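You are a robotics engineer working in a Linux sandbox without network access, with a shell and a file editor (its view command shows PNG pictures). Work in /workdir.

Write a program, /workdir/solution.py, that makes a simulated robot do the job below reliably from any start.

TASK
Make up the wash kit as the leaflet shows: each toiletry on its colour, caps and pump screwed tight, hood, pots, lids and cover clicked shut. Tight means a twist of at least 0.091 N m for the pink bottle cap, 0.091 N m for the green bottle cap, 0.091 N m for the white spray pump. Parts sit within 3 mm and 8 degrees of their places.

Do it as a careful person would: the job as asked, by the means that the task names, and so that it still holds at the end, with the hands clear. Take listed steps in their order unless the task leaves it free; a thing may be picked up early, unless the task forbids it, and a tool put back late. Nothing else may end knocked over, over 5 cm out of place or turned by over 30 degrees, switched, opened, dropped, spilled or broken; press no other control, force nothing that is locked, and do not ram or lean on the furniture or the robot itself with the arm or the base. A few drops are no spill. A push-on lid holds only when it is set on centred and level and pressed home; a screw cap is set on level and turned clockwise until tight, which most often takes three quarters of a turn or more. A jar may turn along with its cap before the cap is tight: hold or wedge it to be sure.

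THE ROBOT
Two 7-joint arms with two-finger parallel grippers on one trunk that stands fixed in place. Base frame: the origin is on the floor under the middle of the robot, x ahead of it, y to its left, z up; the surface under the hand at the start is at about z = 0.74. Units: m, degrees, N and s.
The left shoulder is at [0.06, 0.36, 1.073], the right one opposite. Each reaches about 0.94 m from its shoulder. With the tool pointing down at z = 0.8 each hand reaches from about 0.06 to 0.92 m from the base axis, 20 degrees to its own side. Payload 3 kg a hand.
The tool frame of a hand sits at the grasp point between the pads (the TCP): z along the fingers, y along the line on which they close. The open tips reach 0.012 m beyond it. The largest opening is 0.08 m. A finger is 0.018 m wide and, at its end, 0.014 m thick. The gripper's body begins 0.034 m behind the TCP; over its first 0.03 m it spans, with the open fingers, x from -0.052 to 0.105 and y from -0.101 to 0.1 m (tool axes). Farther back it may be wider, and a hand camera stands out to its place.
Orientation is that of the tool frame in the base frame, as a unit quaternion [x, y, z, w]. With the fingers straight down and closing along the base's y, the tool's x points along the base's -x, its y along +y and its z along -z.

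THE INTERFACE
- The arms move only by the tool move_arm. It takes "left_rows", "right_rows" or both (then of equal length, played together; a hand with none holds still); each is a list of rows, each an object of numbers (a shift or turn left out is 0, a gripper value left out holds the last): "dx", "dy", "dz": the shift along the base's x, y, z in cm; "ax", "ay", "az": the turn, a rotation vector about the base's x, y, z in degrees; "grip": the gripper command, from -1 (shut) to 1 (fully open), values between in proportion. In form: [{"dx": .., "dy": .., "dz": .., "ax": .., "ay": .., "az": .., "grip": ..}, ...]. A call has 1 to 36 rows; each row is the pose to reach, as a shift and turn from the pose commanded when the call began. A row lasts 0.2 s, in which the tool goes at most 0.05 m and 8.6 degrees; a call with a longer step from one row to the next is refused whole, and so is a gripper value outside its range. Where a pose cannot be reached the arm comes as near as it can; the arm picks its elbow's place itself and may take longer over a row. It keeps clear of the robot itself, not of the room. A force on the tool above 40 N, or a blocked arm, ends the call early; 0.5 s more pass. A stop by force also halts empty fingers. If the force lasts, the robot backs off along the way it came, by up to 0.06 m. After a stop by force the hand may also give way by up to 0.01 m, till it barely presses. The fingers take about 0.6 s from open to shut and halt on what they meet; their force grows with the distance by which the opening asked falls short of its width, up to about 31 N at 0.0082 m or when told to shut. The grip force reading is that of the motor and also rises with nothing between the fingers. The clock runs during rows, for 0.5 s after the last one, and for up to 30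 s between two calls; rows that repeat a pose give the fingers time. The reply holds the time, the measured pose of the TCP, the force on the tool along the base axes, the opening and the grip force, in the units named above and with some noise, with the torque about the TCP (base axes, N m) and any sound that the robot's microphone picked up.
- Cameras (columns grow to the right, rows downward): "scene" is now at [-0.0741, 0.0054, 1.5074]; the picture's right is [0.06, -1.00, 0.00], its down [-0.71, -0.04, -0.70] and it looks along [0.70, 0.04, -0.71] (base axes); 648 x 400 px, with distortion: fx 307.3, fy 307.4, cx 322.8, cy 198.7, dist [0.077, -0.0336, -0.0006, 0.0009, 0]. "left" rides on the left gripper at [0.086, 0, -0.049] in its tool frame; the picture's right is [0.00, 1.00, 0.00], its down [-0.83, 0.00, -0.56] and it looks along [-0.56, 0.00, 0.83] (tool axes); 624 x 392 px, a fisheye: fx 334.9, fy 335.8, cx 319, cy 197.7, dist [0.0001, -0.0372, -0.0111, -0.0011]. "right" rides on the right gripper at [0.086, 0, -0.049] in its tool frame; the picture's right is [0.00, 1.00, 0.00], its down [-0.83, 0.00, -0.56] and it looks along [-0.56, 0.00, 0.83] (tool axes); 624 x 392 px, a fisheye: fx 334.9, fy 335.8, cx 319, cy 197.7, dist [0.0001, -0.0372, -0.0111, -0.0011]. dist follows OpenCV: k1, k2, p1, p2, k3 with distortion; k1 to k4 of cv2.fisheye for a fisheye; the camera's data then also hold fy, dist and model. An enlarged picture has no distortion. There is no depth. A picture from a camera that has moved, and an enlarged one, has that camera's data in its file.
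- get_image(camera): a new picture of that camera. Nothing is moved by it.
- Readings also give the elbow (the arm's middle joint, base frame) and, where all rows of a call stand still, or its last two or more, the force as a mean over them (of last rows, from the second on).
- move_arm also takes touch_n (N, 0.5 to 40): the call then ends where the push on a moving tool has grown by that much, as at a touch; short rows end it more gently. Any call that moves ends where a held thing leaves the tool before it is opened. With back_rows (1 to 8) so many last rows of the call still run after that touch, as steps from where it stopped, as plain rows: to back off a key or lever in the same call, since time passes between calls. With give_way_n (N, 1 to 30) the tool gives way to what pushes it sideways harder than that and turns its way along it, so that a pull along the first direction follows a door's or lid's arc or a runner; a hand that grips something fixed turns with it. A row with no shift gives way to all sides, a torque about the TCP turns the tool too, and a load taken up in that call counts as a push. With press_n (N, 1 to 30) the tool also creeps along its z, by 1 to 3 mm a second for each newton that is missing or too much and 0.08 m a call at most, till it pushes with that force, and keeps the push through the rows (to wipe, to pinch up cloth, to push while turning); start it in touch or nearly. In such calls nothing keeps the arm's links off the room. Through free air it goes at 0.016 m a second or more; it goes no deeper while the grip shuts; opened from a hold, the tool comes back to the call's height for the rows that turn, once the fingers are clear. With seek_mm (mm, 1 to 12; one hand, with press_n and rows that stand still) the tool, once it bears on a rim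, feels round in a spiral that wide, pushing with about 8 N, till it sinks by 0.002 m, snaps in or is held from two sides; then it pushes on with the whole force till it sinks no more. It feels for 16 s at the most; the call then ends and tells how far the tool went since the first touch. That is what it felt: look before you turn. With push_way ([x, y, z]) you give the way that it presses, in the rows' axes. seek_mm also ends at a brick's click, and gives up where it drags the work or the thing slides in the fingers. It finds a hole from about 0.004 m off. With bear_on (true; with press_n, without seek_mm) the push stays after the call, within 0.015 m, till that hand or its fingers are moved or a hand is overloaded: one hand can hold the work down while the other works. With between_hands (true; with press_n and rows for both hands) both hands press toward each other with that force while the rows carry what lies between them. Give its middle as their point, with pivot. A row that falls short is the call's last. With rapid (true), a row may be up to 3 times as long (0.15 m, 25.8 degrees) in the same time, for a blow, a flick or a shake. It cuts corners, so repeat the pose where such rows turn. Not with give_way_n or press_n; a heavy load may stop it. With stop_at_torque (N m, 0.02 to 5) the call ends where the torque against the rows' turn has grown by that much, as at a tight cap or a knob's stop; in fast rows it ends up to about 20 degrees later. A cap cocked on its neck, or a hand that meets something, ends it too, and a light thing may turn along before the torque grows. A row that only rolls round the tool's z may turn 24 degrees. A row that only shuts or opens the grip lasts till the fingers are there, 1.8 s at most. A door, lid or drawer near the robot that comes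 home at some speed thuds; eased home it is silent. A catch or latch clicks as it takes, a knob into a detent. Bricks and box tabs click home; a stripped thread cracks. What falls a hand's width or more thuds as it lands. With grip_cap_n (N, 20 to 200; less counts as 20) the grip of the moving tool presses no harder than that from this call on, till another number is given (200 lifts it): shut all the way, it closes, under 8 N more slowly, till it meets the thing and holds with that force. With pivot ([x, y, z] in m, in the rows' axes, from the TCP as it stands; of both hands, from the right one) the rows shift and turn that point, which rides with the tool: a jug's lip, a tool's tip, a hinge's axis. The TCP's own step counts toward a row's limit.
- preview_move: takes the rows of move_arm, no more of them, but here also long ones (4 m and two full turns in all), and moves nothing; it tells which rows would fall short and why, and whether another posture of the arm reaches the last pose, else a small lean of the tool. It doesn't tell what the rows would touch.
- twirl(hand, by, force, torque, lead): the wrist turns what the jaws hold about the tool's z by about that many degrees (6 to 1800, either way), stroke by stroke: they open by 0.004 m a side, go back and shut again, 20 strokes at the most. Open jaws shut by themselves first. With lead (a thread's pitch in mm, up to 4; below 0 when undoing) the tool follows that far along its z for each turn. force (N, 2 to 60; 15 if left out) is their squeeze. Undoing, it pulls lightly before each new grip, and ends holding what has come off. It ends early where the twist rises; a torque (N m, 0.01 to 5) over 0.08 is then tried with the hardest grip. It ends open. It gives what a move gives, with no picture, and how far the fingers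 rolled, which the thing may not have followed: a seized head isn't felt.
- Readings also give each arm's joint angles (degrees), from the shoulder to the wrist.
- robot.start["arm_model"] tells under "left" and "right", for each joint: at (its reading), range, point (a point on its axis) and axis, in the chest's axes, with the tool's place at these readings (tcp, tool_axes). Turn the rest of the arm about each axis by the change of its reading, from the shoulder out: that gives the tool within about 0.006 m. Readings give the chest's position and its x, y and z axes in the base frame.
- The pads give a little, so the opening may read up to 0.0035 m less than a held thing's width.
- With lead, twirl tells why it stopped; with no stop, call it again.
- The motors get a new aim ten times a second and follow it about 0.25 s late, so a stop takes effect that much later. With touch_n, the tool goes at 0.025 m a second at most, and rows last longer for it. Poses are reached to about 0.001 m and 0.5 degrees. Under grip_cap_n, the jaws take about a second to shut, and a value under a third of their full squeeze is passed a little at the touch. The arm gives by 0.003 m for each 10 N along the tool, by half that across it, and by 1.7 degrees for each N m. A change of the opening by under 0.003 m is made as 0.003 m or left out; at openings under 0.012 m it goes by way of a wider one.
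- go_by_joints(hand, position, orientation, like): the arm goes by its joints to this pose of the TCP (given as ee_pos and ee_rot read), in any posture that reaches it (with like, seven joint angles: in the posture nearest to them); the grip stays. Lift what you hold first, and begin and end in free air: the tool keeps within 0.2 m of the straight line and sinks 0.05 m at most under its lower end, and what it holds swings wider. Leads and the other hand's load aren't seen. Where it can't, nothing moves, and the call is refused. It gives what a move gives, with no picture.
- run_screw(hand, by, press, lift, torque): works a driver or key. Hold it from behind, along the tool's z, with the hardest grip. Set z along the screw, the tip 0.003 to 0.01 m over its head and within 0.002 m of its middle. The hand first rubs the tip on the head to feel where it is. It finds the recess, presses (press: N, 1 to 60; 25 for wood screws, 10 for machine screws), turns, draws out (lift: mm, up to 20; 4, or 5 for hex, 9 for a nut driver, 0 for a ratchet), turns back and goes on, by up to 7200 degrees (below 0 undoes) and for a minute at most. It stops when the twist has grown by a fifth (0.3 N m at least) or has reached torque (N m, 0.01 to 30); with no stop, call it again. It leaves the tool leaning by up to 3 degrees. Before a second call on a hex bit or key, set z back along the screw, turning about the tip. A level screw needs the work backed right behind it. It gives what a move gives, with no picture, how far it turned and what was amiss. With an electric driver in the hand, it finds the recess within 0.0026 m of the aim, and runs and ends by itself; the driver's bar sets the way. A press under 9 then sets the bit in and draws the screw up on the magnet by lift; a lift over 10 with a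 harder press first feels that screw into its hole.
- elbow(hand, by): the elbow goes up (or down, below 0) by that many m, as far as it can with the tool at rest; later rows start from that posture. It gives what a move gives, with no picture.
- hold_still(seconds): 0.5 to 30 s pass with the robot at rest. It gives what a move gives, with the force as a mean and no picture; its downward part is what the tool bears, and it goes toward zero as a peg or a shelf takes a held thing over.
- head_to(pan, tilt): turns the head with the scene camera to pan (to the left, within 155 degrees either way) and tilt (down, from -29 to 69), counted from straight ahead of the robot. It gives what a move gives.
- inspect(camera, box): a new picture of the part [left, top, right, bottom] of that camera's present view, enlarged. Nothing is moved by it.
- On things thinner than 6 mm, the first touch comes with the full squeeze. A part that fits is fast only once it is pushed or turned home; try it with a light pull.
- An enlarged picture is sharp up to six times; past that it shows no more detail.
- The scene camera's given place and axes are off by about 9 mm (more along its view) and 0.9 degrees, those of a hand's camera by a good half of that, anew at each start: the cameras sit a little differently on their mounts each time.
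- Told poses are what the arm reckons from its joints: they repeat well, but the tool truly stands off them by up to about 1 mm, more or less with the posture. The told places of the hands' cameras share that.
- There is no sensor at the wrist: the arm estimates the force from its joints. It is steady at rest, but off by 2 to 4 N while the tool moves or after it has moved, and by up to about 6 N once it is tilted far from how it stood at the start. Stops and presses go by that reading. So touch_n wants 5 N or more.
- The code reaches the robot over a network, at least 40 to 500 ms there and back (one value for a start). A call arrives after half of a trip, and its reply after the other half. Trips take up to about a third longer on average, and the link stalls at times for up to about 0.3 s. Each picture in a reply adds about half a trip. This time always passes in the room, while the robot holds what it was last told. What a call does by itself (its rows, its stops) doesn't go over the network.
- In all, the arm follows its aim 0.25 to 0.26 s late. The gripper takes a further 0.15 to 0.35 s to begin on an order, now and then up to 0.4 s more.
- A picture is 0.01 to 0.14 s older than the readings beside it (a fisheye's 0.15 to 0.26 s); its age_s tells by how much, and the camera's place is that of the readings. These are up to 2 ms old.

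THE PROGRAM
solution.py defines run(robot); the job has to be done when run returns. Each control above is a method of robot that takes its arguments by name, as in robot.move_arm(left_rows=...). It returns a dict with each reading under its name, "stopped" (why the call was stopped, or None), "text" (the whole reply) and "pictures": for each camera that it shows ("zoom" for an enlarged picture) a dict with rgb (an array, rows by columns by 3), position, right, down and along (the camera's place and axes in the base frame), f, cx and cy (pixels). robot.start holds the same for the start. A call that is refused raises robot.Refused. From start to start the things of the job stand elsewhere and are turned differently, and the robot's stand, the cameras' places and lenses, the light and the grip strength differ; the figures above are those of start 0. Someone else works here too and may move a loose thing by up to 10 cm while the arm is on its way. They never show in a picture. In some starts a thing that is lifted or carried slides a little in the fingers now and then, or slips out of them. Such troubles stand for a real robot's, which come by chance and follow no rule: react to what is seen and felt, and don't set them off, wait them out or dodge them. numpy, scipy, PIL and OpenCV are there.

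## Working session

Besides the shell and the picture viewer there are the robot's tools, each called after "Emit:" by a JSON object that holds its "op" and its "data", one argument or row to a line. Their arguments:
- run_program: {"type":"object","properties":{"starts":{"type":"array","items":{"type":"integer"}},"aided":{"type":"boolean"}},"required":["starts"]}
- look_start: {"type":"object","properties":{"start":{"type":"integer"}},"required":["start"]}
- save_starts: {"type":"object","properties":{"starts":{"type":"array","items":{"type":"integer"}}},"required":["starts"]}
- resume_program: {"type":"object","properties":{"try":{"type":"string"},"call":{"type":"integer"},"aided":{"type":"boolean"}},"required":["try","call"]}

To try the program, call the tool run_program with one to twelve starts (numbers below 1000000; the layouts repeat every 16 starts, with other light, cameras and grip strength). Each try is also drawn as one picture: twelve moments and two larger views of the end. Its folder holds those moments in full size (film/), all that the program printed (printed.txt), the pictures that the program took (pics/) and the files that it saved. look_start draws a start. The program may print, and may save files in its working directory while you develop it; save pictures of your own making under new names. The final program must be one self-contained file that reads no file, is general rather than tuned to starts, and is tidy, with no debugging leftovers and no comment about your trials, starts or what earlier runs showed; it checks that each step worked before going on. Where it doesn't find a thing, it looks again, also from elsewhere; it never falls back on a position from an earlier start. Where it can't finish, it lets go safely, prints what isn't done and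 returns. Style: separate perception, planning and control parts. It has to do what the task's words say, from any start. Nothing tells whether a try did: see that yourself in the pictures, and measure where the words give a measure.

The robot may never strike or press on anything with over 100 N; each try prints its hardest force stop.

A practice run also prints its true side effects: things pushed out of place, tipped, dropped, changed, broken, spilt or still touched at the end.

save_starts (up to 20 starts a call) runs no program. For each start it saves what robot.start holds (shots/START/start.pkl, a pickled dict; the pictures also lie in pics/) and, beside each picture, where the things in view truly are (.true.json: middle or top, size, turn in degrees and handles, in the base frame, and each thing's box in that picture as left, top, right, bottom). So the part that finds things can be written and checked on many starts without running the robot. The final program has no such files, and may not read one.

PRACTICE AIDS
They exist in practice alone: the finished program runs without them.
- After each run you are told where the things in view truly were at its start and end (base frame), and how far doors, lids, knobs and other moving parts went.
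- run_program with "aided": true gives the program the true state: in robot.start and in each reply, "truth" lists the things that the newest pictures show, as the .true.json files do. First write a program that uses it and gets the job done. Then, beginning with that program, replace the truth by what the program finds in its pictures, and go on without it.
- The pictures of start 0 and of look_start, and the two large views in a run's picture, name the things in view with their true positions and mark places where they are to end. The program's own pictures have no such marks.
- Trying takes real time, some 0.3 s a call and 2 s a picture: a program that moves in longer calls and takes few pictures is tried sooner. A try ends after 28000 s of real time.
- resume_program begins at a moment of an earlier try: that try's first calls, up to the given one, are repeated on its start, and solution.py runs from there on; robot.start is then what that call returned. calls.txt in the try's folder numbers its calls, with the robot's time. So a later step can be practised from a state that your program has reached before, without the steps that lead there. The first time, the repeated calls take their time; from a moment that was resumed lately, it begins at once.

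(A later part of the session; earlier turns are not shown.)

View /tmp/s1.png

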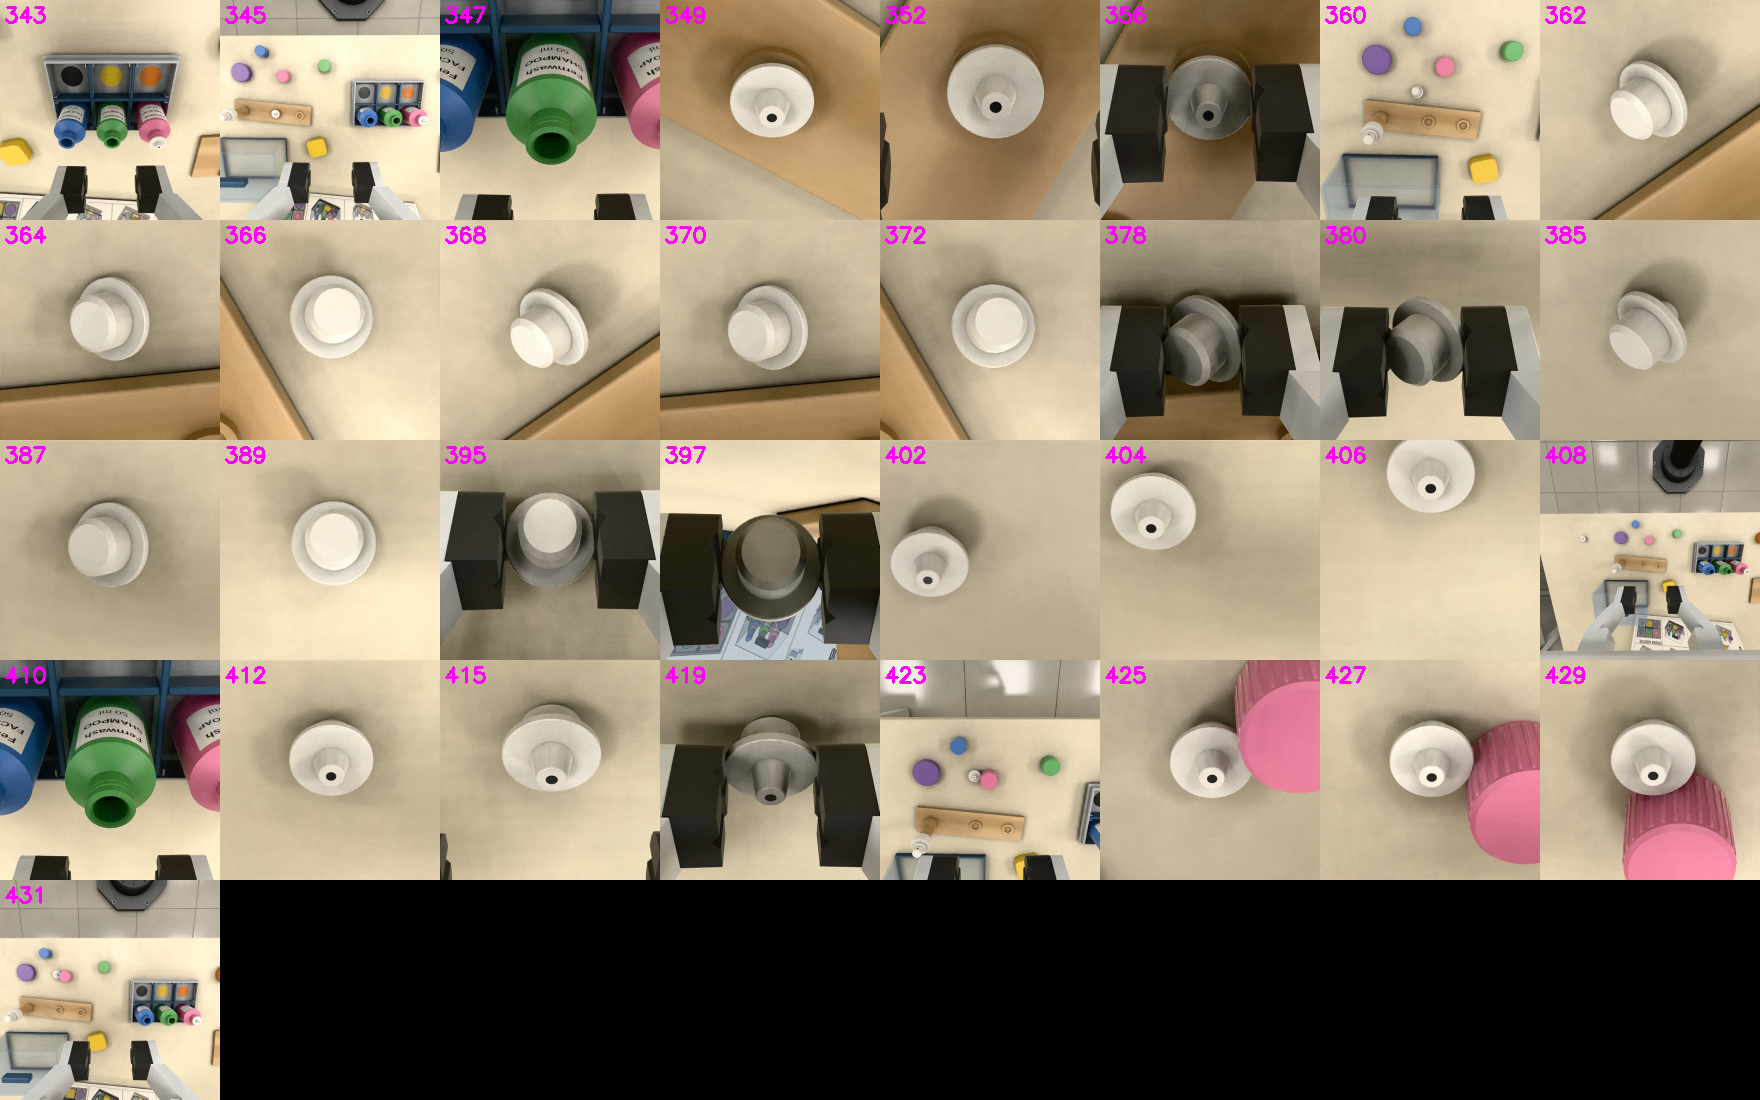

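```bash
cd /workdir/runs/061_start156; python3 -c "
import cv2,numpy as np
ims=[cv2.resize(cv2.imread(f'fit{n:04d}.jpg'),(400,400)) for n in (286,354,609,372)]
cv2.imwrite('/tmp/s3.png',np.hstack(ims))"; grep "#286\|#354\|#609" log.txt | tr -s ' ' | tr '\n' ';' | cut -c1-900
```

```text
#286 look over;#286 still pink cap 0.35;#286 MOVED pink cap;#286 still green cap 0.87;#286 still hood 0.79;#286 still orange pot 0.74;#286 still pot lid 0.87;#286 still cover 0.87;#354 look over;#354 still pink cap 0.39;#354 MOVED pink cap;#354 still green cap 0.87;#354 still hood 0.38;#354 MOVED hood;#354 still pot lid 0.87;#354 still pump 0.65;#609 look over;#609 still soap holder 0.87;#609 still orange pot 0.87;#609 still soap 0.46;#609 MOVED soap;#609 still purple pot 0.78;#609 still soap lid 0.57;
```

View /tmp/s3.png

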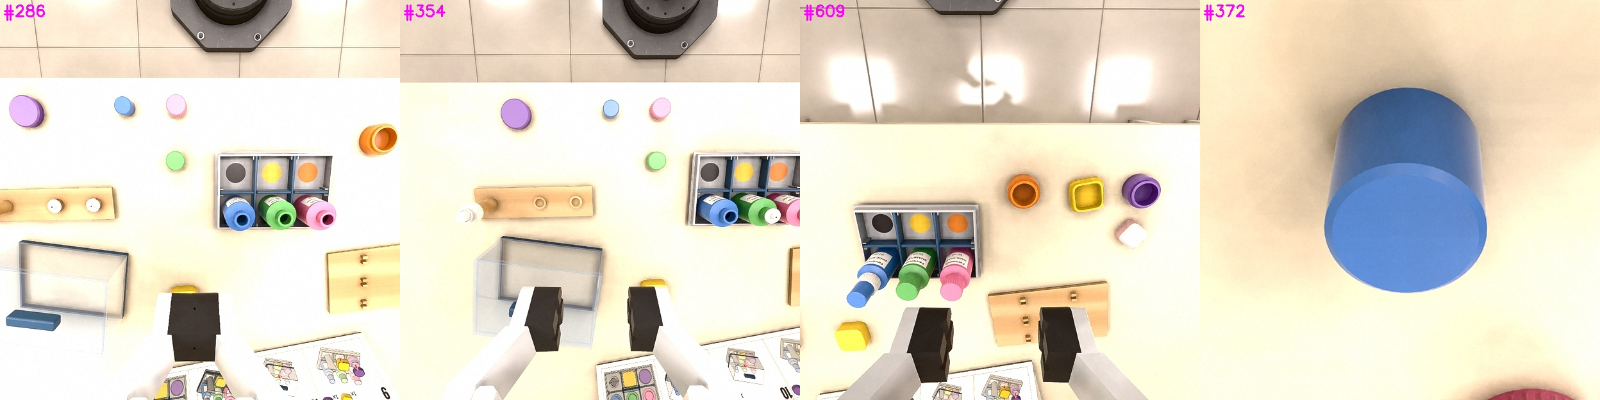

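```bash
cd /workdir && cmp solution.py dev/final_d.py && echo same && wc -l solution.py && ls runs | tail -5
```

```text
same
2662 solution.py
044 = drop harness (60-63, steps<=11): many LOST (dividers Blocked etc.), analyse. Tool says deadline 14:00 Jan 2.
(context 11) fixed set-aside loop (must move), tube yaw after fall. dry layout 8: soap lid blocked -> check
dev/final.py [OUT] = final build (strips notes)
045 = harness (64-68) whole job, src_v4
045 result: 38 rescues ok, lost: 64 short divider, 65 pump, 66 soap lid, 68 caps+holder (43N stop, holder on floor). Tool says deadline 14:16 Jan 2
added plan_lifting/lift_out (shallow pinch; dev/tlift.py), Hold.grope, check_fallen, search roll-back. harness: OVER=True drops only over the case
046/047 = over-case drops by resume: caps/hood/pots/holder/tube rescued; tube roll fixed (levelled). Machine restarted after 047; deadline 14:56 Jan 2
049: soap/ppot/lids over-case drops all rescued (seated hypothesis). 050 = OVER harness steps<=5 on 69-72
061_start161
061_start162
061_start163
061_start164
061_start165
```

Emit:
{"op": "run_program", "data": {
  "starts": [166,167,168,169,170,171,172,173,174,175,176,177]
}}

```text
start 166: the program ran to its end; ended at 2030 s after 869 calls; force stops 0; side effects: none; picture: runs/062_start166/film.png
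truly, at the start (base frame, m): grey wash case middle [0.756, -0.02, 0.752], turned -72.0 degrees; long divider middle [0.864, 0.257, 0.757], turned -92.0 degrees; short divider middle [0.824, 0.258, 0.757], turned -92.0 degrees; short divider middle [0.784, 0.259, 0.757], turned -92.0 degrees; pink travel bottle middle [0.696, 0.131, 0.777], turned -94.0 degrees; white bottle nozzle middle [0.692, -0.228, 0.756], turned -93.0 degrees; green travel bottle middle [0.69, 0.219, 0.777], turned -82.0 degrees; white bottle nozzle middle [0.688, -0.286, 0.756], turned -93.0 degrees; blue spray bottle middle [0.667, 0.313, 0.777], turned -66.0 degrees; orange cream pot middle [0.563, 0.069, 0.753], turned -84.0 degrees; yellow soap holder middle [0.553, 0.258, 0.748], turned -88.0 degrees; small soap cake middle [0.559, 0.352, 0.75], turned -96.0 degrees; small black tube middle [0.614, 0.399, 0.784], turned -71.0 degrees; pink bottle cap middle [0.559, -0.218, 0.752], turned -129.0 degrees; green bottle cap middle [0.631, -0.158, 0.752], turned -99.0 degrees; white spray pump middle [0.684, -0.364, 0.795], turned -93.0 degrees
truly, at the end (base frame, m): grey wash case middle [0.673, -0.001, 0.752], turned -90.0 degrees; long divider middle [0.673, 0.0, 0.753], turned -90.0 degrees; short divider middle [0.672, 0.027, 0.753], turned 0.0 degrees; short divider middle [0.672, -0.028, 0.753], turned 0.0 degrees; pink travel bottle middle [0.7, 0.053, 0.781], turned -93.0 degrees; white bottle nozzle middle [0.7, 0.053, 0.819], turned -100.0 degrees; green travel bottle middle [0.701, -0.001, 0.781], turned -92.0 degrees; white bottle nozzle middle [0.701, -0.001, 0.819], turned -106.0 degrees; blue spray bottle middle [0.699, -0.054, 0.781], turned -89.0 degrees; orange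 cream pot middle [0.646, 0.053, 0.757], turned -84.0 degrees; yellow soap holder middle [0.645, -0.001, 0.752], turned -89.0 degrees; small soap cake middle [0.645, 0.0, 0.758], turned 0.0 degrees; small black tube middle [0.646, -0.055, 0.788], turned -90.0 degrees; pink bottle cap middle [0.7, 0.053, 0.819], turned -148.0 degrees; green bottle cap middle [0.701, -0.001, 0.819], turned -103.0 degrees; white spray pump middle [0.699, -0.054, 0.796], turned -91.0 degrees
The wash kit is made up.

start 167: the program ran to its end; ended at 1928 s after 919 calls; force stops 0; side effects: none; picture: runs/062_start167/film.png
truly, at the start (base frame, m): grey wash case middle [0.696, 0.001, 0.752], turned -109.0 degrees; long divider middle [0.885, 0.318, 0.757], turned -101.0 degrees; short divider middle [0.845, 0.325, 0.757], turned -101.0 degrees; short divider middle [0.806, 0.332, 0.757], turned -101.0 degrees; pink travel bottle middle [0.686, 0.164, 0.777], turned -79.0 degrees; white bottle nozzle middle [0.733, -0.159, 0.756], turned -105.0 degrees; green travel bottle middle [0.714, 0.246, 0.777], turned -102.0 degrees; white bottle nozzle middle [0.718, -0.215, 0.756], turned -105.0 degrees; blue spray bottle middle [0.673, 0.31, 0.777], turned -103.0 degrees; orange cream pot middle [0.569, 0.103, 0.753], turned -102.0 degrees; yellow soap holder middle [0.59, 0.214, 0.748], turned -93.0 degrees; small soap cake middle [0.579, 0.324, 0.75], turned -85.0 degrees; small black tube middle [0.642, 0.459, 0.784], turned -90.0 degrees; pink bottle cap middle [0.596, -0.227, 0.752], turned -55.0 degrees; green bottle cap middle [0.616, -0.16, 0.752], turned -88.0 degrees; white spray pump middle [0.697, -0.29, 0.795], turned -105.0 degrees
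truly, at the end (base frame, m): grey wash case middle [0.672, 0.004, 0.752], turned -92.0 degrees; long divider middle [0.672, 0.005, 0.753], turned -92.0 degrees; short divider middle [0.673, 0.031, 0.753], turned -2.0 degrees; short divider middle [0.671, -0.023, 0.753], turned -2.0 degrees; pink travel bottle middle [0.7, 0.058, 0.781], turned -96.0 degrees; white bottle nozzle middle [0.7, 0.058, 0.819], turned -129.0 degrees; green travel bottle middle [0.699, 0.004, 0.781], turned -92.0 degrees; white bottle nozzle middle [0.699, 0.004, 0.819], turned -105.0 degrees; blue spray bottle middle [0.697, -0.05, 0.781], turned -91.0 degrees; orange cream pot middle [0.646, 0.059, 0.757], turned -104.0 degrees; yellow soap holder middle [0.643, 0.005, 0.752], turned -91.0 degrees; small soap cake middle [0.643, 0.006, 0.758], turned 180.0 degrees; small black tube middle [0.644, -0.049, 0.788], turned -94.0 degrees; pink bottle cap middle [0.7, 0.058, 0.819], turned -63.0 degrees; green bottle cap middle [0.699, 0.004, 0.819], turned -91.0 degrees; white spray pump middle [0.697, -0.05, 0.796], turned -107.0 degrees
The wash kit is made up.

start 168: the program ran to its end; ended at 1996 s after 979 calls; force stops 0; side effects: none; picture: runs/062_start168/film.png
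truly, at the start (base frame, m): grey wash case middle [0.698, 0.003, 0.752], turned -103.0 degrees; long divider middle [0.902, 0.158, 0.757], turned -89.0 degrees; short divider middle [0.862, 0.157, 0.757], turned -89.0 degrees; short divider middle [0.822, 0.157, 0.757], turned -89.0 degrees; pink travel bottle middle [0.576, 0.06, 0.777], turned -56.0 degrees; white bottle nozzle middle [0.677, -0.235, 0.756], turned -93.0 degrees; green travel bottle middle [0.743, 0.202, 0.777], turned -92.0 degrees; white bottle nozzle middle [0.675, -0.293, 0.756], turned -93.0 degrees; blue spray bottle middle [0.689, 0.329, 0.777], turned -103.0 degrees; orange cream pot middle [0.622, 0.168, 0.753], turned -86.0 degrees; yellow soap holder middle [0.592, 0.262, 0.748], turned -54.0 degrees; small soap cake middle [0.696, 0.27, 0.75], turned -100.0 degrees; small black tube middle [0.569, 0.416, 0.784], turned -97.0 degrees; pink bottle cap middle [0.651, -0.135, 0.752], turned -73.0 degrees; green bottle cap middle [0.564, -0.044, 0.752], turned -59.0 degrees; white spray pump middle [0.671, -0.37, 0.795], turned -93.0 degrees
truly, at the end (base frame, m): grey wash case middle [0.652, 0.004, 0.752], turned -83.0 degrees; long divider middle [0.652, 0.004, 0.753], turned -83.0 degrees; short divider middle [0.649, 0.031, 0.753], turned 7.0 degrees; short divider middle [0.655, -0.023, 0.753], turned 7.0 degrees; pink travel bottle middle [0.673, 0.061, 0.781], turned -85.0 degrees; white bottle nozzle middle [0.673, 0.06, 0.819], turned -87.0 degrees; green travel bottle middle [0.68, 0.008, 0.781], turned -82.0 degrees; white bottle nozzle middle [0.68, 0.008, 0.819], turned -6.0 degrees; blue spray bottle middle [0.685, -0.046, 0.781], turned -83.0 degrees; orange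 cream pot middle [0.619, 0.055, 0.757], turned -81.0 degrees; yellow soap holder middle [0.624, 0.001, 0.752], turned -82.0 degrees; small soap cake middle [0.623, 0.002, 0.758], turned -173.0 degrees; small black tube middle [0.632, -0.053, 0.788], turned -84.0 degrees; pink bottle cap middle [0.673, 0.061, 0.819], turned -85.0 degrees; green bottle cap middle [0.68, 0.008, 0.819], turned -52.0 degrees; white spray pump middle [0.685, -0.046, 0.796], turned -101.0 degrees
The wash kit is made up.

start 169: the program ran to its end; ended at 1895 s after 814 calls; force stops 0; side effects: none; picture: runs/062_start169/film.png
truly, at the start (base frame, m): grey wash case middle [0.775, -0.003, 0.752], turned -63.0 degrees; long divider middle [0.838, 0.251, 0.757], turned -85.0 degrees; short divider middle [0.798, 0.248, 0.757], turned -85.0 degrees; short divider middle [0.758, 0.245, 0.757], turned -85.0 degrees; pink travel bottle middle [0.584, 0.042, 0.777], turned -77.0 degrees; white bottle nozzle middle [0.731, -0.268, 0.756], turned -92.0 degrees; green travel bottle middle [0.671, 0.179, 0.777], turned -94.0 degrees; white bottle nozzle middle [0.729, -0.326, 0.756], turned -92.0 degrees; blue spray bottle middle [0.683, 0.268, 0.777], turned -72.0 degrees; orange cream pot middle [0.586, 0.127, 0.753], turned -118.0 degrees; yellow soap holder middle [0.592, 0.217, 0.748], turned -93.0 degrees; small soap cake middle [0.581, 0.309, 0.75], turned -71.0 degrees; small black tube middle [0.611, 0.451, 0.784], turned -84.0 degrees; pink bottle cap middle [0.671, -0.153, 0.752], turned -119.0 degrees; green bottle cap middle [0.573, -0.15, 0.752], turned -69.0 degrees; white spray pump middle [0.726, -0.404, 0.795], turned -92.0 degrees
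truly, at the end (base frame, m): grey wash case middle [0.671, 0.002, 0.752], turned -97.0 degrees; long divider middle [0.671, 0.002, 0.753], turned -97.0 degrees; short divider middle [0.675, 0.028, 0.753], turned 173.0 degrees; short divider middle [0.668, -0.025, 0.753], turned -7.0 degrees; pink travel bottle middle [0.704, 0.051, 0.781], turned -98.0 degrees; white bottle nozzle middle [0.704, 0.051, 0.819], turned -93.0 degrees; green travel bottle middle [0.697, -0.001, 0.781], turned -98.0 degrees; white bottle nozzle middle [0.697, -0.001, 0.819], turned -136.0 degrees; blue spray bottle middle [0.692, -0.055, 0.781], turned -99.0 degrees; orange cream pot middle [0.651, 0.059, 0.757], turned -125.0 degrees; yellow soap holder middle [0.645, 0.005, 0.752], turned -97.0 degrees; small soap cake middle [0.646, 0.004, 0.758], turned -95.0 degrees; small black tube middle [0.636, -0.049, 0.788], turned -97.0 degrees; pink bottle cap middle [0.704, 0.051, 0.819], turned -126.0 degrees; green bottle cap middle [0.697, -0.001, 0.819], turned -75.0 degrees; white spray pump middle [0.692, -0.055, 0.796], turned -102.0 degrees
The wash kit is made up.

start 170: the program ran to its end; ended at 1577 s after 850 calls; force stops 0; side effects: none; picture: runs/062_start170/film.png
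truly, at the start (base frame, m): grey wash case middle [0.737, -0.017, 0.752], turned -88.0 degrees; long divider middle [0.856, 0.237, 0.757], turned -93.0 degrees; short divider middle [0.816, 0.239, 0.757], turned -93.0 degrees; short divider middle [0.776, 0.242, 0.757], turned -93.0 degrees; pink travel bottle middle [0.612, 0.064, 0.777], turned -83.0 degrees; white bottle nozzle middle [0.668, -0.233, 0.756], turned -83.0 degrees; green travel bottle middle [0.69, 0.209, 0.777], turned -94.0 degrees; white bottle nozzle middle [0.675, -0.291, 0.756], turned -83.0 degrees; blue spray bottle middle [0.69, 0.308, 0.777], turned -60.0 degrees; orange cream pot middle [0.622, 0.14, 0.753], turned -80.0 degrees; yellow soap holder middle [0.596, 0.253, 0.748], turned -95.0 degrees; small soap cake middle [0.612, 0.312, 0.75], turned -88.0 degrees; small black tube middle [0.65, 0.461, 0.784], turned -79.0 degrees; pink bottle cap middle [0.65, -0.145, 0.752], turned -52.0 degrees; green bottle cap middle [0.591, -0.045, 0.752], turned -90.0 degrees; white spray pump middle [0.684, -0.368, 0.795], turned -83.0 degrees
truly, at the end (base frame, m): grey wash case middle [0.673, 0.003, 0.752], turned -83.0 degrees; long divider middle [0.673, 0.003, 0.753], turned -83.0 degrees; short divider middle [0.67, 0.029, 0.753], turned 7.0 degrees; short divider middle [0.676, -0.024, 0.753], turned 7.0 degrees; pink travel bottle middle [0.695, 0.059, 0.781], turned -83.0 degrees; white bottle nozzle middle [0.695, 0.059, 0.819], turned -88.0 degrees; green travel bottle middle [0.7, 0.007, 0.781], turned -85.0 degrees; white bottle nozzle middle [0.7, 0.007, 0.819], turned -114.0 degrees; blue spray bottle middle [0.706, -0.047, 0.781], turned -83.0 degrees; orange cream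 pot middle [0.64, 0.053, 0.757], turned -103.0 degrees; yellow soap holder middle [0.647, -0.001, 0.752], turned -173.0 degrees; small soap cake middle [0.647, -0.002, 0.758], turned -173.0 degrees; small black tube middle [0.654, -0.055, 0.788], turned -83.0 degrees; pink bottle cap middle [0.695, 0.059, 0.819], turned -58.0 degrees; green bottle cap middle [0.7, 0.007, 0.819], turned -82.0 degrees; white spray pump middle [0.706, -0.047, 0.796], turned -85.0 degrees
The wash kit is made up.

start 171: the program ran to its end; ended at 1752 s after 838 calls; force stops 0; side effects: none; picture: runs/062_start171/film.png
truly, at the start (base frame, m): grey wash case middle [0.721, 0.02, 0.752], turned -91.0 degrees; long divider middle [0.92, 0.285, 0.757], turned -111.0 degrees; short divider middle [0.882, 0.299, 0.757], turned -111.0 degrees; short divider middle [0.845, 0.313, 0.757], turned -111.0 degrees; pink travel bottle middle [0.587, 0.058, 0.777], turned -77.0 degrees; white bottle nozzle middle [0.691, -0.146, 0.756], turned -92.0 degrees; green travel bottle middle [0.664, 0.173, 0.777], turned -100.0 degrees; white bottle nozzle middle [0.689, -0.204, 0.756], turned -92.0 degrees; blue spray bottle middle [0.706, 0.293, 0.777], turned -103.0 degrees; orange cream pot middle [0.584, 0.161, 0.753], turned -92.0 degrees; yellow soap holder middle [0.569, 0.25, 0.748], turned -87.0 degrees; small soap cake middle [0.588, 0.322, 0.75], turned -134.0 degrees; small black tube middle [0.612, 0.416, 0.784], turned -50.0 degrees; pink bottle cap middle [0.56, -0.252, 0.752], turned -128.0 degrees; green bottle cap middle [0.617, -0.132, 0.752], turned -55.0 degrees; white spray pump middle [0.686, -0.282, 0.795], turned -92.0 degrees
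truly, at the end (base frame, m): grey wash case middle [0.672, 0.003, 0.752], turned -98.0 degrees; long divider middle [0.672, 0.003, 0.753], turned -98.0 degrees; short divider middle [0.676, 0.03, 0.753], turned 172.0 degrees; short divider middle [0.668, -0.024, 0.753], turned -8.0 degrees; pink travel bottle middle [0.707, 0.053, 0.781], turned -99.0 degrees; white bottle nozzle middle [0.707, 0.053, 0.819], turned -97.0 degrees; green travel bottle middle [0.699, -0.001, 0.781], turned -99.0 degrees; white bottle nozzle middle [0.699, -0.001, 0.819], turned -25.0 degrees; blue spray bottle middle [0.691, -0.055, 0.781], turned -98.0 degrees; orange cream pot middle [0.652, 0.06, 0.757], turned -103.0 degrees; yellow soap holder middle [0.646, 0.006, 0.752], turned -97.0 degrees; small soap cake middle [0.647, 0.008, 0.758], turned -98.0 degrees; small black tube middle [0.638, -0.047, 0.788], turned -97.0 degrees; pink bottle cap middle [0.707, 0.053, 0.819], turned -137.0 degrees; green bottle cap middle [0.699, -0.001, 0.819], turned -64.0 degrees; white spray pump middle [0.691, -0.055, 0.796], turned -98.0 degrees
The wash kit is made up.

start 172: the program ran to its end; ended at 1872 s after 911 calls; force stops 0; side effects: none; picture: runs/062_start172/film.png
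truly, at the start (base frame, m): grey wash case middle [0.737, -0.024, 0.752], turned -102.0 degrees; long divider middle [0.85, 0.205, 0.757], turned -82.0 degrees; short divider middle [0.81, 0.199, 0.757], turned -82.0 degrees; short divider middle [0.77, 0.193, 0.757], turned -82.0 degrees; pink travel bottle middle [0.572, 0.029, 0.777], turned -89.0 degrees; white bottle nozzle middle [0.69, -0.268, 0.756], turned -89.0 degrees; green travel bottle middle [0.674, 0.231, 0.777], turned -97.0 degrees; white bottle nozzle middle [0.692, -0.326, 0.756], turned -89.0 degrees; blue spray bottle middle [0.771, 0.358, 0.777], turned -64.0 degrees; orange cream pot middle [0.595, 0.148, 0.753], turned -62.0 degrees; yellow soap holder middle [0.601, 0.235, 0.748], turned -79.0 degrees; small soap cake middle [0.658, 0.305, 0.75], turned -127.0 degrees; small black tube middle [0.618, 0.455, 0.784], turned -86.0 degrees; pink bottle cap middle [0.55, -0.14, 0.752], turned -109.0 degrees; green bottle cap middle [0.625, -0.143, 0.752], turned -82.0 degrees; white spray pump middle [0.693, -0.404, 0.795], turned -89.0 degrees
truly, at the end (base frame, m): grey wash case middle [0.673, 0.006, 0.752], turned -90.0 degrees; long divider middle [0.673, 0.006, 0.753], turned -90.0 degrees; short divider middle [0.672, 0.032, 0.753], turned 0.0 degrees; short divider middle [0.672, -0.021, 0.753], turned 0.0 degrees; pink travel bottle middle [0.701, 0.059, 0.781], turned -92.0 degrees; white bottle nozzle middle [0.701, 0.059, 0.819], turned -83.0 degrees; green travel bottle middle [0.7, 0.005, 0.781], turned -91.0 degrees; white bottle nozzle middle [0.7, 0.005, 0.819], turned -31.0 degrees; blue spray bottle middle [0.699, -0.048, 0.781], turned -89.0 degrees; orange cream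 pot middle [0.646, 0.06, 0.757], turned -62.0 degrees; yellow soap holder middle [0.644, 0.005, 0.752], turned -91.0 degrees; small soap cake middle [0.644, 0.004, 0.758], turned -2.0 degrees; small black tube middle [0.646, -0.049, 0.788], turned -89.0 degrees; pink bottle cap middle [0.701, 0.059, 0.819], turned -113.0 degrees; green bottle cap middle [0.7, 0.005, 0.819], turned -81.0 degrees; white spray pump middle [0.699, -0.048, 0.796], turned -91.0 degrees
The wash kit is made up.

start 173: the program ran to its end; ended at 1714 s after 852 calls; force stops 0; side effects: none; picture: runs/062_start173/film.png
truly, at the start (base frame, m): grey wash case middle [0.742, -0.008, 0.752], turned -109.0 degrees; long divider middle [0.843, 0.259, 0.757], turned -85.0 degrees; short divider middle [0.803, 0.255, 0.757], turned -85.0 degrees; short divider middle [0.763, 0.251, 0.757], turned -85.0 degrees; pink travel bottle middle [0.66, 0.147, 0.777], turned -94.0 degrees; white bottle nozzle middle [0.699, -0.215, 0.756], turned -96.0 degrees; green travel bottle middle [0.698, 0.224, 0.777], turned -100.0 degrees; white bottle nozzle middle [0.693, -0.273, 0.756], turned -96.0 degrees; blue spray bottle middle [0.673, 0.286, 0.777], turned -91.0 degrees; orange cream pot middle [0.598, 0.158, 0.753], turned -88.0 degrees; yellow soap holder middle [0.572, 0.24, 0.748], turned -81.0 degrees; small soap cake middle [0.574, 0.327, 0.75], turned -97.0 degrees; small black tube middle [0.628, 0.438, 0.784], turned -45.0 degrees; pink bottle cap middle [0.603, -0.248, 0.752], turned -118.0 degrees; green bottle cap middle [0.581, -0.15, 0.752], turned -99.0 degrees; white spray pump middle [0.685, -0.35, 0.795], turned -96.0 degrees
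truly, at the end (base frame, m): grey wash case middle [0.673, 0.005, 0.752], turned -91.0 degrees; long divider middle [0.673, 0.006, 0.753], turned -91.0 degrees; short divider middle [0.673, 0.032, 0.753], turned -1.0 degrees; short divider middle [0.672, -0.021, 0.753], turned -1.0 degrees; pink travel bottle middle [0.7, 0.059, 0.781], turned -91.0 degrees; white bottle nozzle middle [0.7, 0.059, 0.819], turned -77.0 degrees; green travel bottle middle [0.7, 0.005, 0.781], turned -93.0 degrees; white bottle nozzle middle [0.701, 0.005, 0.819], turned -29.0 degrees; blue spray bottle middle [0.7, -0.05, 0.781], turned -90.0 degrees; orange cream pot middle [0.646, 0.06, 0.757], turned -90.0 degrees; yellow soap holder middle [0.644, 0.005, 0.752], turned -91.0 degrees; small soap cake middle [0.643, 0.005, 0.758], turned -1.0 degrees; small black tube middle [0.645, -0.049, 0.788], turned -91.0 degrees; pink bottle cap middle [0.7, 0.059, 0.819], turned -120.0 degrees; green bottle cap middle [0.7, 0.005, 0.819], turned -100.0 degrees; white spray pump middle [0.7, -0.05, 0.796], turned -89.0 degrees
The wash kit is made up.

start 174: the program ran to its end; ended at 2383 s after 1003 calls; force stops 0; side effects: none; picture: runs/062_start174/film.png
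truly, at the start (base frame, m): grey wash case middle [0.765, 0.016, 0.752], turned -88.0 degrees; long divider middle [0.882, 0.326, 0.757], turned -71.0 degrees; short divider middle [0.845, 0.313, 0.757], turned -71.0 degrees; short divider middle [0.807, 0.3, 0.757], turned -71.0 degrees; pink travel bottle middle [0.732, 0.158, 0.777], turned -57.0 degrees; white bottle nozzle middle [0.696, -0.14, 0.756], turned -98.0 degrees; green travel bottle middle [0.678, 0.225, 0.777], turned -96.0 degrees; white bottle nozzle middle [0.689, -0.197, 0.756], turned -98.0 degrees; blue spray bottle middle [0.715, 0.29, 0.777], turned -76.0 degrees; orange cream pot middle [0.65, 0.072, 0.753], turned -91.0 degrees; yellow soap holder middle [0.596, 0.164, 0.748], turned -93.0 degrees; small soap cake middle [0.634, 0.323, 0.75], turned -90.0 degrees; small black tube middle [0.64, 0.428, 0.784], turned -86.0 degrees; pink bottle cap middle [0.612, -0.229, 0.752], turned -127.0 degrees; green bottle cap middle [0.595, -0.168, 0.752], turned -100.0 degrees; white spray pump middle [0.678, -0.275, 0.795], turned -98.0 degrees
truly, at the end (base frame, m): grey wash case middle [0.675, 0.002, 0.752], turned -91.0 degrees; long divider middle [0.676, 0.003, 0.753], turned -91.0 degrees; short divider middle [0.675, 0.029, 0.753], turned -1.0 degrees; short divider middle [0.675, -0.025, 0.753], turned -1.0 degrees; pink travel bottle middle [0.703, 0.056, 0.781], turned -91.0 degrees; white bottle nozzle middle [0.703, 0.056, 0.819], turned -111.0 degrees; green travel bottle middle [0.702, 0.003, 0.781], turned -93.0 degrees; white bottle nozzle middle [0.702, 0.002, 0.819], turned -15.0 degrees; blue spray bottle middle [0.702, -0.052, 0.781], turned -89.0 degrees; orange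 cream pot middle [0.648, 0.056, 0.757], turned -113.0 degrees; yellow soap holder middle [0.648, 0.003, 0.752], turned -90.0 degrees; small soap cake middle [0.647, 0.003, 0.758], turned 0.0 degrees; small black tube middle [0.649, -0.052, 0.788], turned -91.0 degrees; pink bottle cap middle [0.703, 0.056, 0.819], turned -117.0 degrees; green bottle cap middle [0.702, 0.003, 0.819], turned -101.0 degrees; white spray pump middle [0.702, -0.052, 0.796], turned -106.0 degrees
The wash kit is made up.

start 175: the program ran to its end; ended at 1811 s after 972 calls; force stops 0; side effects: none; picture: runs/062_start175/film.png
truly, at the start (base frame, m): grey wash case middle [0.692, 0.013, 0.752], turned -96.0 degrees; long divider middle [0.891, 0.308, 0.757], turned -96.0 degrees; short divider middle [0.852, 0.312, 0.757], turned -96.0 degrees; short divider middle [0.812, 0.316, 0.757], turned -96.0 degrees; pink travel bottle middle [0.707, 0.165, 0.777], turned -67.0 degrees; white bottle nozzle middle [0.688, -0.259, 0.756], turned -96.0 degrees; green travel bottle middle [0.665, 0.245, 0.777], turned -93.0 degrees; white bottle nozzle middle [0.682, -0.317, 0.756], turned -96.0 degrees; blue spray bottle middle [0.657, 0.321, 0.777], turned -82.0 degrees; orange cream pot middle [0.551, 0.03, 0.753], turned -96.0 degrees; yellow soap holder middle [0.603, 0.206, 0.748], turned -83.0 degrees; small soap cake middle [0.557, 0.333, 0.75], turned -108.0 degrees; small black tube middle [0.568, 0.393, 0.784], turned -76.0 degrees; pink bottle cap middle [0.659, -0.181, 0.752], turned -103.0 degrees; green bottle cap middle [0.584, -0.205, 0.752], turned -106.0 degrees; white spray pump middle [0.674, -0.394, 0.795], turned -96.0 degrees
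truly, at the end (base frame, m): grey wash case middle [0.672, 0.003, 0.752], turned -91.0 degrees; long divider middle [0.672, 0.003, 0.753], turned -91.0 degrees; short divider middle [0.672, 0.03, 0.753], turned -1.0 degrees; short divider middle [0.671, -0.024, 0.753], turned -1.0 degrees; pink travel bottle middle [0.7, 0.057, 0.781], turned -92.0 degrees; white bottle nozzle middle [0.701, 0.057, 0.819], turned -70.0 degrees; green travel bottle middle [0.699, 0.003, 0.781], turned -91.0 degrees; white bottle nozzle middle [0.699, 0.003, 0.819], turned -111.0 degrees; blue spray bottle middle [0.697, -0.052, 0.781], turned -89.0 degrees; orange cream pot middle [0.645, 0.057, 0.757], turned -95.0 degrees; yellow soap holder middle [0.644, 0.003, 0.752], turned -91.0 degrees; small soap cake middle [0.645, 0.004, 0.758], turned -2.0 degrees; small black tube middle [0.644, -0.05, 0.788], turned -91.0 degrees; pink bottle cap middle [0.7, 0.057, 0.819], turned -105.0 degrees; green bottle cap middle [0.699, 0.003, 0.819], turned -105.0 degrees; white spray pump middle [0.697, -0.052, 0.796], turned -87.0 degrees
The wash kit is made up.

start 176: the program ran to its end; ended at 1962 s after 868 calls; force stops 0; side effects: none; picture: runs/062_start176/film.png
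truly, at the start (base frame, m): grey wash case middle [0.72, -0.003, 0.752], turned -55.0 degrees; long divider middle [0.888, 0.297, 0.757], turned -117.0 degrees; short divider middle [0.853, 0.316, 0.757], turned -117.0 degrees; short divider middle [0.817, 0.334, 0.757], turned -117.0 degrees; pink travel bottle middle [0.567, 0.065, 0.777], turned -73.0 degrees; white bottle nozzle middle [0.681, -0.214, 0.756], turned -85.0 degrees; green travel bottle middle [0.789, 0.15, 0.777], turned -55.0 degrees; white bottle nozzle middle [0.686, -0.272, 0.756], turned -85.0 degrees; blue spray bottle middle [0.665, 0.259, 0.777], turned -74.0 degrees; orange cream pot middle [0.679, 0.166, 0.753], turned -98.0 degrees; yellow soap holder middle [0.592, 0.154, 0.748], turned -71.0 degrees; small soap cake middle [0.564, 0.346, 0.75], turned -91.0 degrees; small black tube middle [0.552, 0.409, 0.784], turned -63.0 degrees; pink bottle cap middle [0.62, -0.215, 0.752], turned -86.0 degrees; green bottle cap middle [0.627, -0.144, 0.752], turned -59.0 degrees; white spray pump middle [0.693, -0.35, 0.795], turned -85.0 degrees
truly, at the end (base frame, m): grey wash case middle [0.67, 0.003, 0.752], turned -91.0 degrees; long divider middle [0.67, 0.004, 0.753], turned -91.0 degrees; short divider middle [0.67, 0.03, 0.753], turned 179.0 degrees; short divider middle [0.669, -0.023, 0.753], turned 179.0 degrees; pink travel bottle middle [0.699, 0.056, 0.781], turned -92.0 degrees; white bottle nozzle middle [0.699, 0.056, 0.819], turned -94.0 degrees; green travel bottle middle [0.698, 0.002, 0.781], turned -92.0 degrees; white bottle nozzle middle [0.698, 0.003, 0.819], turned -105.0 degrees; blue spray bottle middle [0.696, -0.051, 0.781], turned -92.0 degrees; orange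 cream pot middle [0.644, 0.058, 0.757], turned -160.0 degrees; yellow soap holder middle [0.643, 0.004, 0.752], turned -91.0 degrees; small soap cake middle [0.643, 0.005, 0.758], turned -179.0 degrees; small black tube middle [0.642, -0.051, 0.788], turned -93.0 degrees; pink bottle cap middle [0.699, 0.056, 0.819], turned -75.0 degrees; green bottle cap middle [0.698, 0.002, 0.819], turned -61.0 degrees; white spray pump middle [0.696, -0.051, 0.796], turned -95.0 degrees
The wash kit is made up.

start 177: the program ran to its end; ended at 1927 s after 971 calls; force stops 0; side effects: none; picture: runs/062_start177/film.png
truly, at the start (base frame, m): grey wash case middle [0.697, -0.019, 0.752], turned -86.0 degrees; long divider middle [0.896, 0.296, 0.757], turned -93.0 degrees; short divider middle [0.856, 0.298, 0.757], turned -93.0 degrees; short divider middle [0.816, 0.3, 0.757], turned -93.0 degrees; pink travel bottle middle [0.802, 0.049, 0.777], turned -90.0 degrees; white bottle nozzle middle [0.677, -0.212, 0.756], turned -84.0 degrees; green travel bottle middle [0.831, 0.147, 0.777], turned -74.0 degrees; white bottle nozzle middle [0.684, -0.269, 0.756], turned -84.0 degrees; blue spray bottle middle [0.726, 0.236, 0.777], turned -83.0 degrees; orange cream pot middle [0.636, 0.144, 0.753], turned -81.0 degrees; yellow soap holder middle [0.558, 0.181, 0.748], turned -90.0 degrees; small soap cake middle [0.67, 0.232, 0.75], turned -96.0 degrees; small black tube middle [0.715, 0.45, 0.784], turned -74.0 degrees; pink bottle cap middle [0.585, -0.107, 0.752], turned -128.0 degrees; green bottle cap middle [0.566, -0.177, 0.752], turned -75.0 degrees; white spray pump middle [0.692, -0.347, 0.795], turned -84.0 degrees
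truly, at the end (base frame, m): grey wash case middle [0.674, 0.003, 0.752], turned -91.0 degrees; long divider middle [0.674, 0.003, 0.753], turned -91.0 degrees; short divider middle [0.674, 0.03, 0.753], turned -1.0 degrees; short divider middle [0.673, -0.024, 0.753], turned -1.0 degrees; pink travel bottle middle [0.703, 0.057, 0.781], turned -91.0 degrees; white bottle nozzle middle [0.703, 0.057, 0.819], turned 123.0 degrees; green travel bottle middle [0.701, 0.004, 0.781], turned -91.0 degrees; white bottle nozzle middle [0.701, 0.004, 0.819], turned -23.0 degrees; blue spray bottle middle [0.701, -0.05, 0.781], turned -90.0 degrees; orange cream pot middle [0.649, 0.058, 0.757], turned -84.0 degrees; yellow soap holder middle [0.646, 0.005, 0.752], turned -91.0 degrees; small soap cake middle [0.645, 0.003, 0.758], turned -1.0 degrees; small black tube middle [0.647, -0.051, 0.788], turned -91.0 degrees; pink bottle cap middle [0.703, 0.057, 0.819], turned -136.0 degrees; green bottle cap middle [0.701, 0.004, 0.819], turned -78.0 degrees; white spray pump middle [0.701, -0.05, 0.796], turned -93.0 degrees
The wash kit is made up.
```

```bash
cd /workdir && ls runs/062_start166 && cat dev/ends.py && python3 dev/ends.py runs/062_start1{66,67,68,69,70,71} && cp /tmp/ends.png /tmp/ends_a.png && python3 dev/ends.py runs/062_start1{72,73,74,75,76,77} && cp /tmp/ends.png /tmp/ends_b.png; for r in runs/062_*; do echo "== $r"; cat $r/printed.txt | cut -c1-200; done
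```

```text
calls.txt
film
film.png
pics
printed.txt
solution.py
"""ends.py RUN... -> /tmp/ends.png : the case before the cover goes on, and the last picture"""
import sys,glob,os,cv2,numpy as np
ims=[]; S=int(os.environ.get('S',320))
for run in sys.argv[1:]:
    fs=sorted(glob.glob(run+'/pics/*_zoom.png'),key=lambda f:int(os.path.basename(f).split('_')[0]))
    for f in (fs[-9],fs[-1]):
        im=cv2.resize(cv2.imread(f),(S,S),interpolation=cv2.INTER_AREA); cv2.putText(im,run.split('start')[1],(4,22),0,.7,(255,0,255),2); ims.append(im)
while len(ims)%6: ims.append(0*ims[0])
cv2.imwrite('/tmp/ends.png',np.vstack([np.hstack(ims[k:k+6]) for k in range(0,len(ims),6)]))
== runs/062_start166
The wash kit is made up.
== runs/062_start167
The wash kit is made up.
== runs/062_start168
The wash kit is made up.
== runs/062_start169
The wash kit is made up.
== runs/062_start170
The wash kit is made up.
== runs/062_start171
The wash kit is made up.
== runs/062_start172
The wash kit is made up.
== runs/062_start173
The wash kit is made up.
== runs/062_start174
The wash kit is made up.
== runs/062_start175
The wash kit is made up.
== runs/062_start176
The wash kit is made up.
== runs/062_start177
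The wash kit is made up.
```

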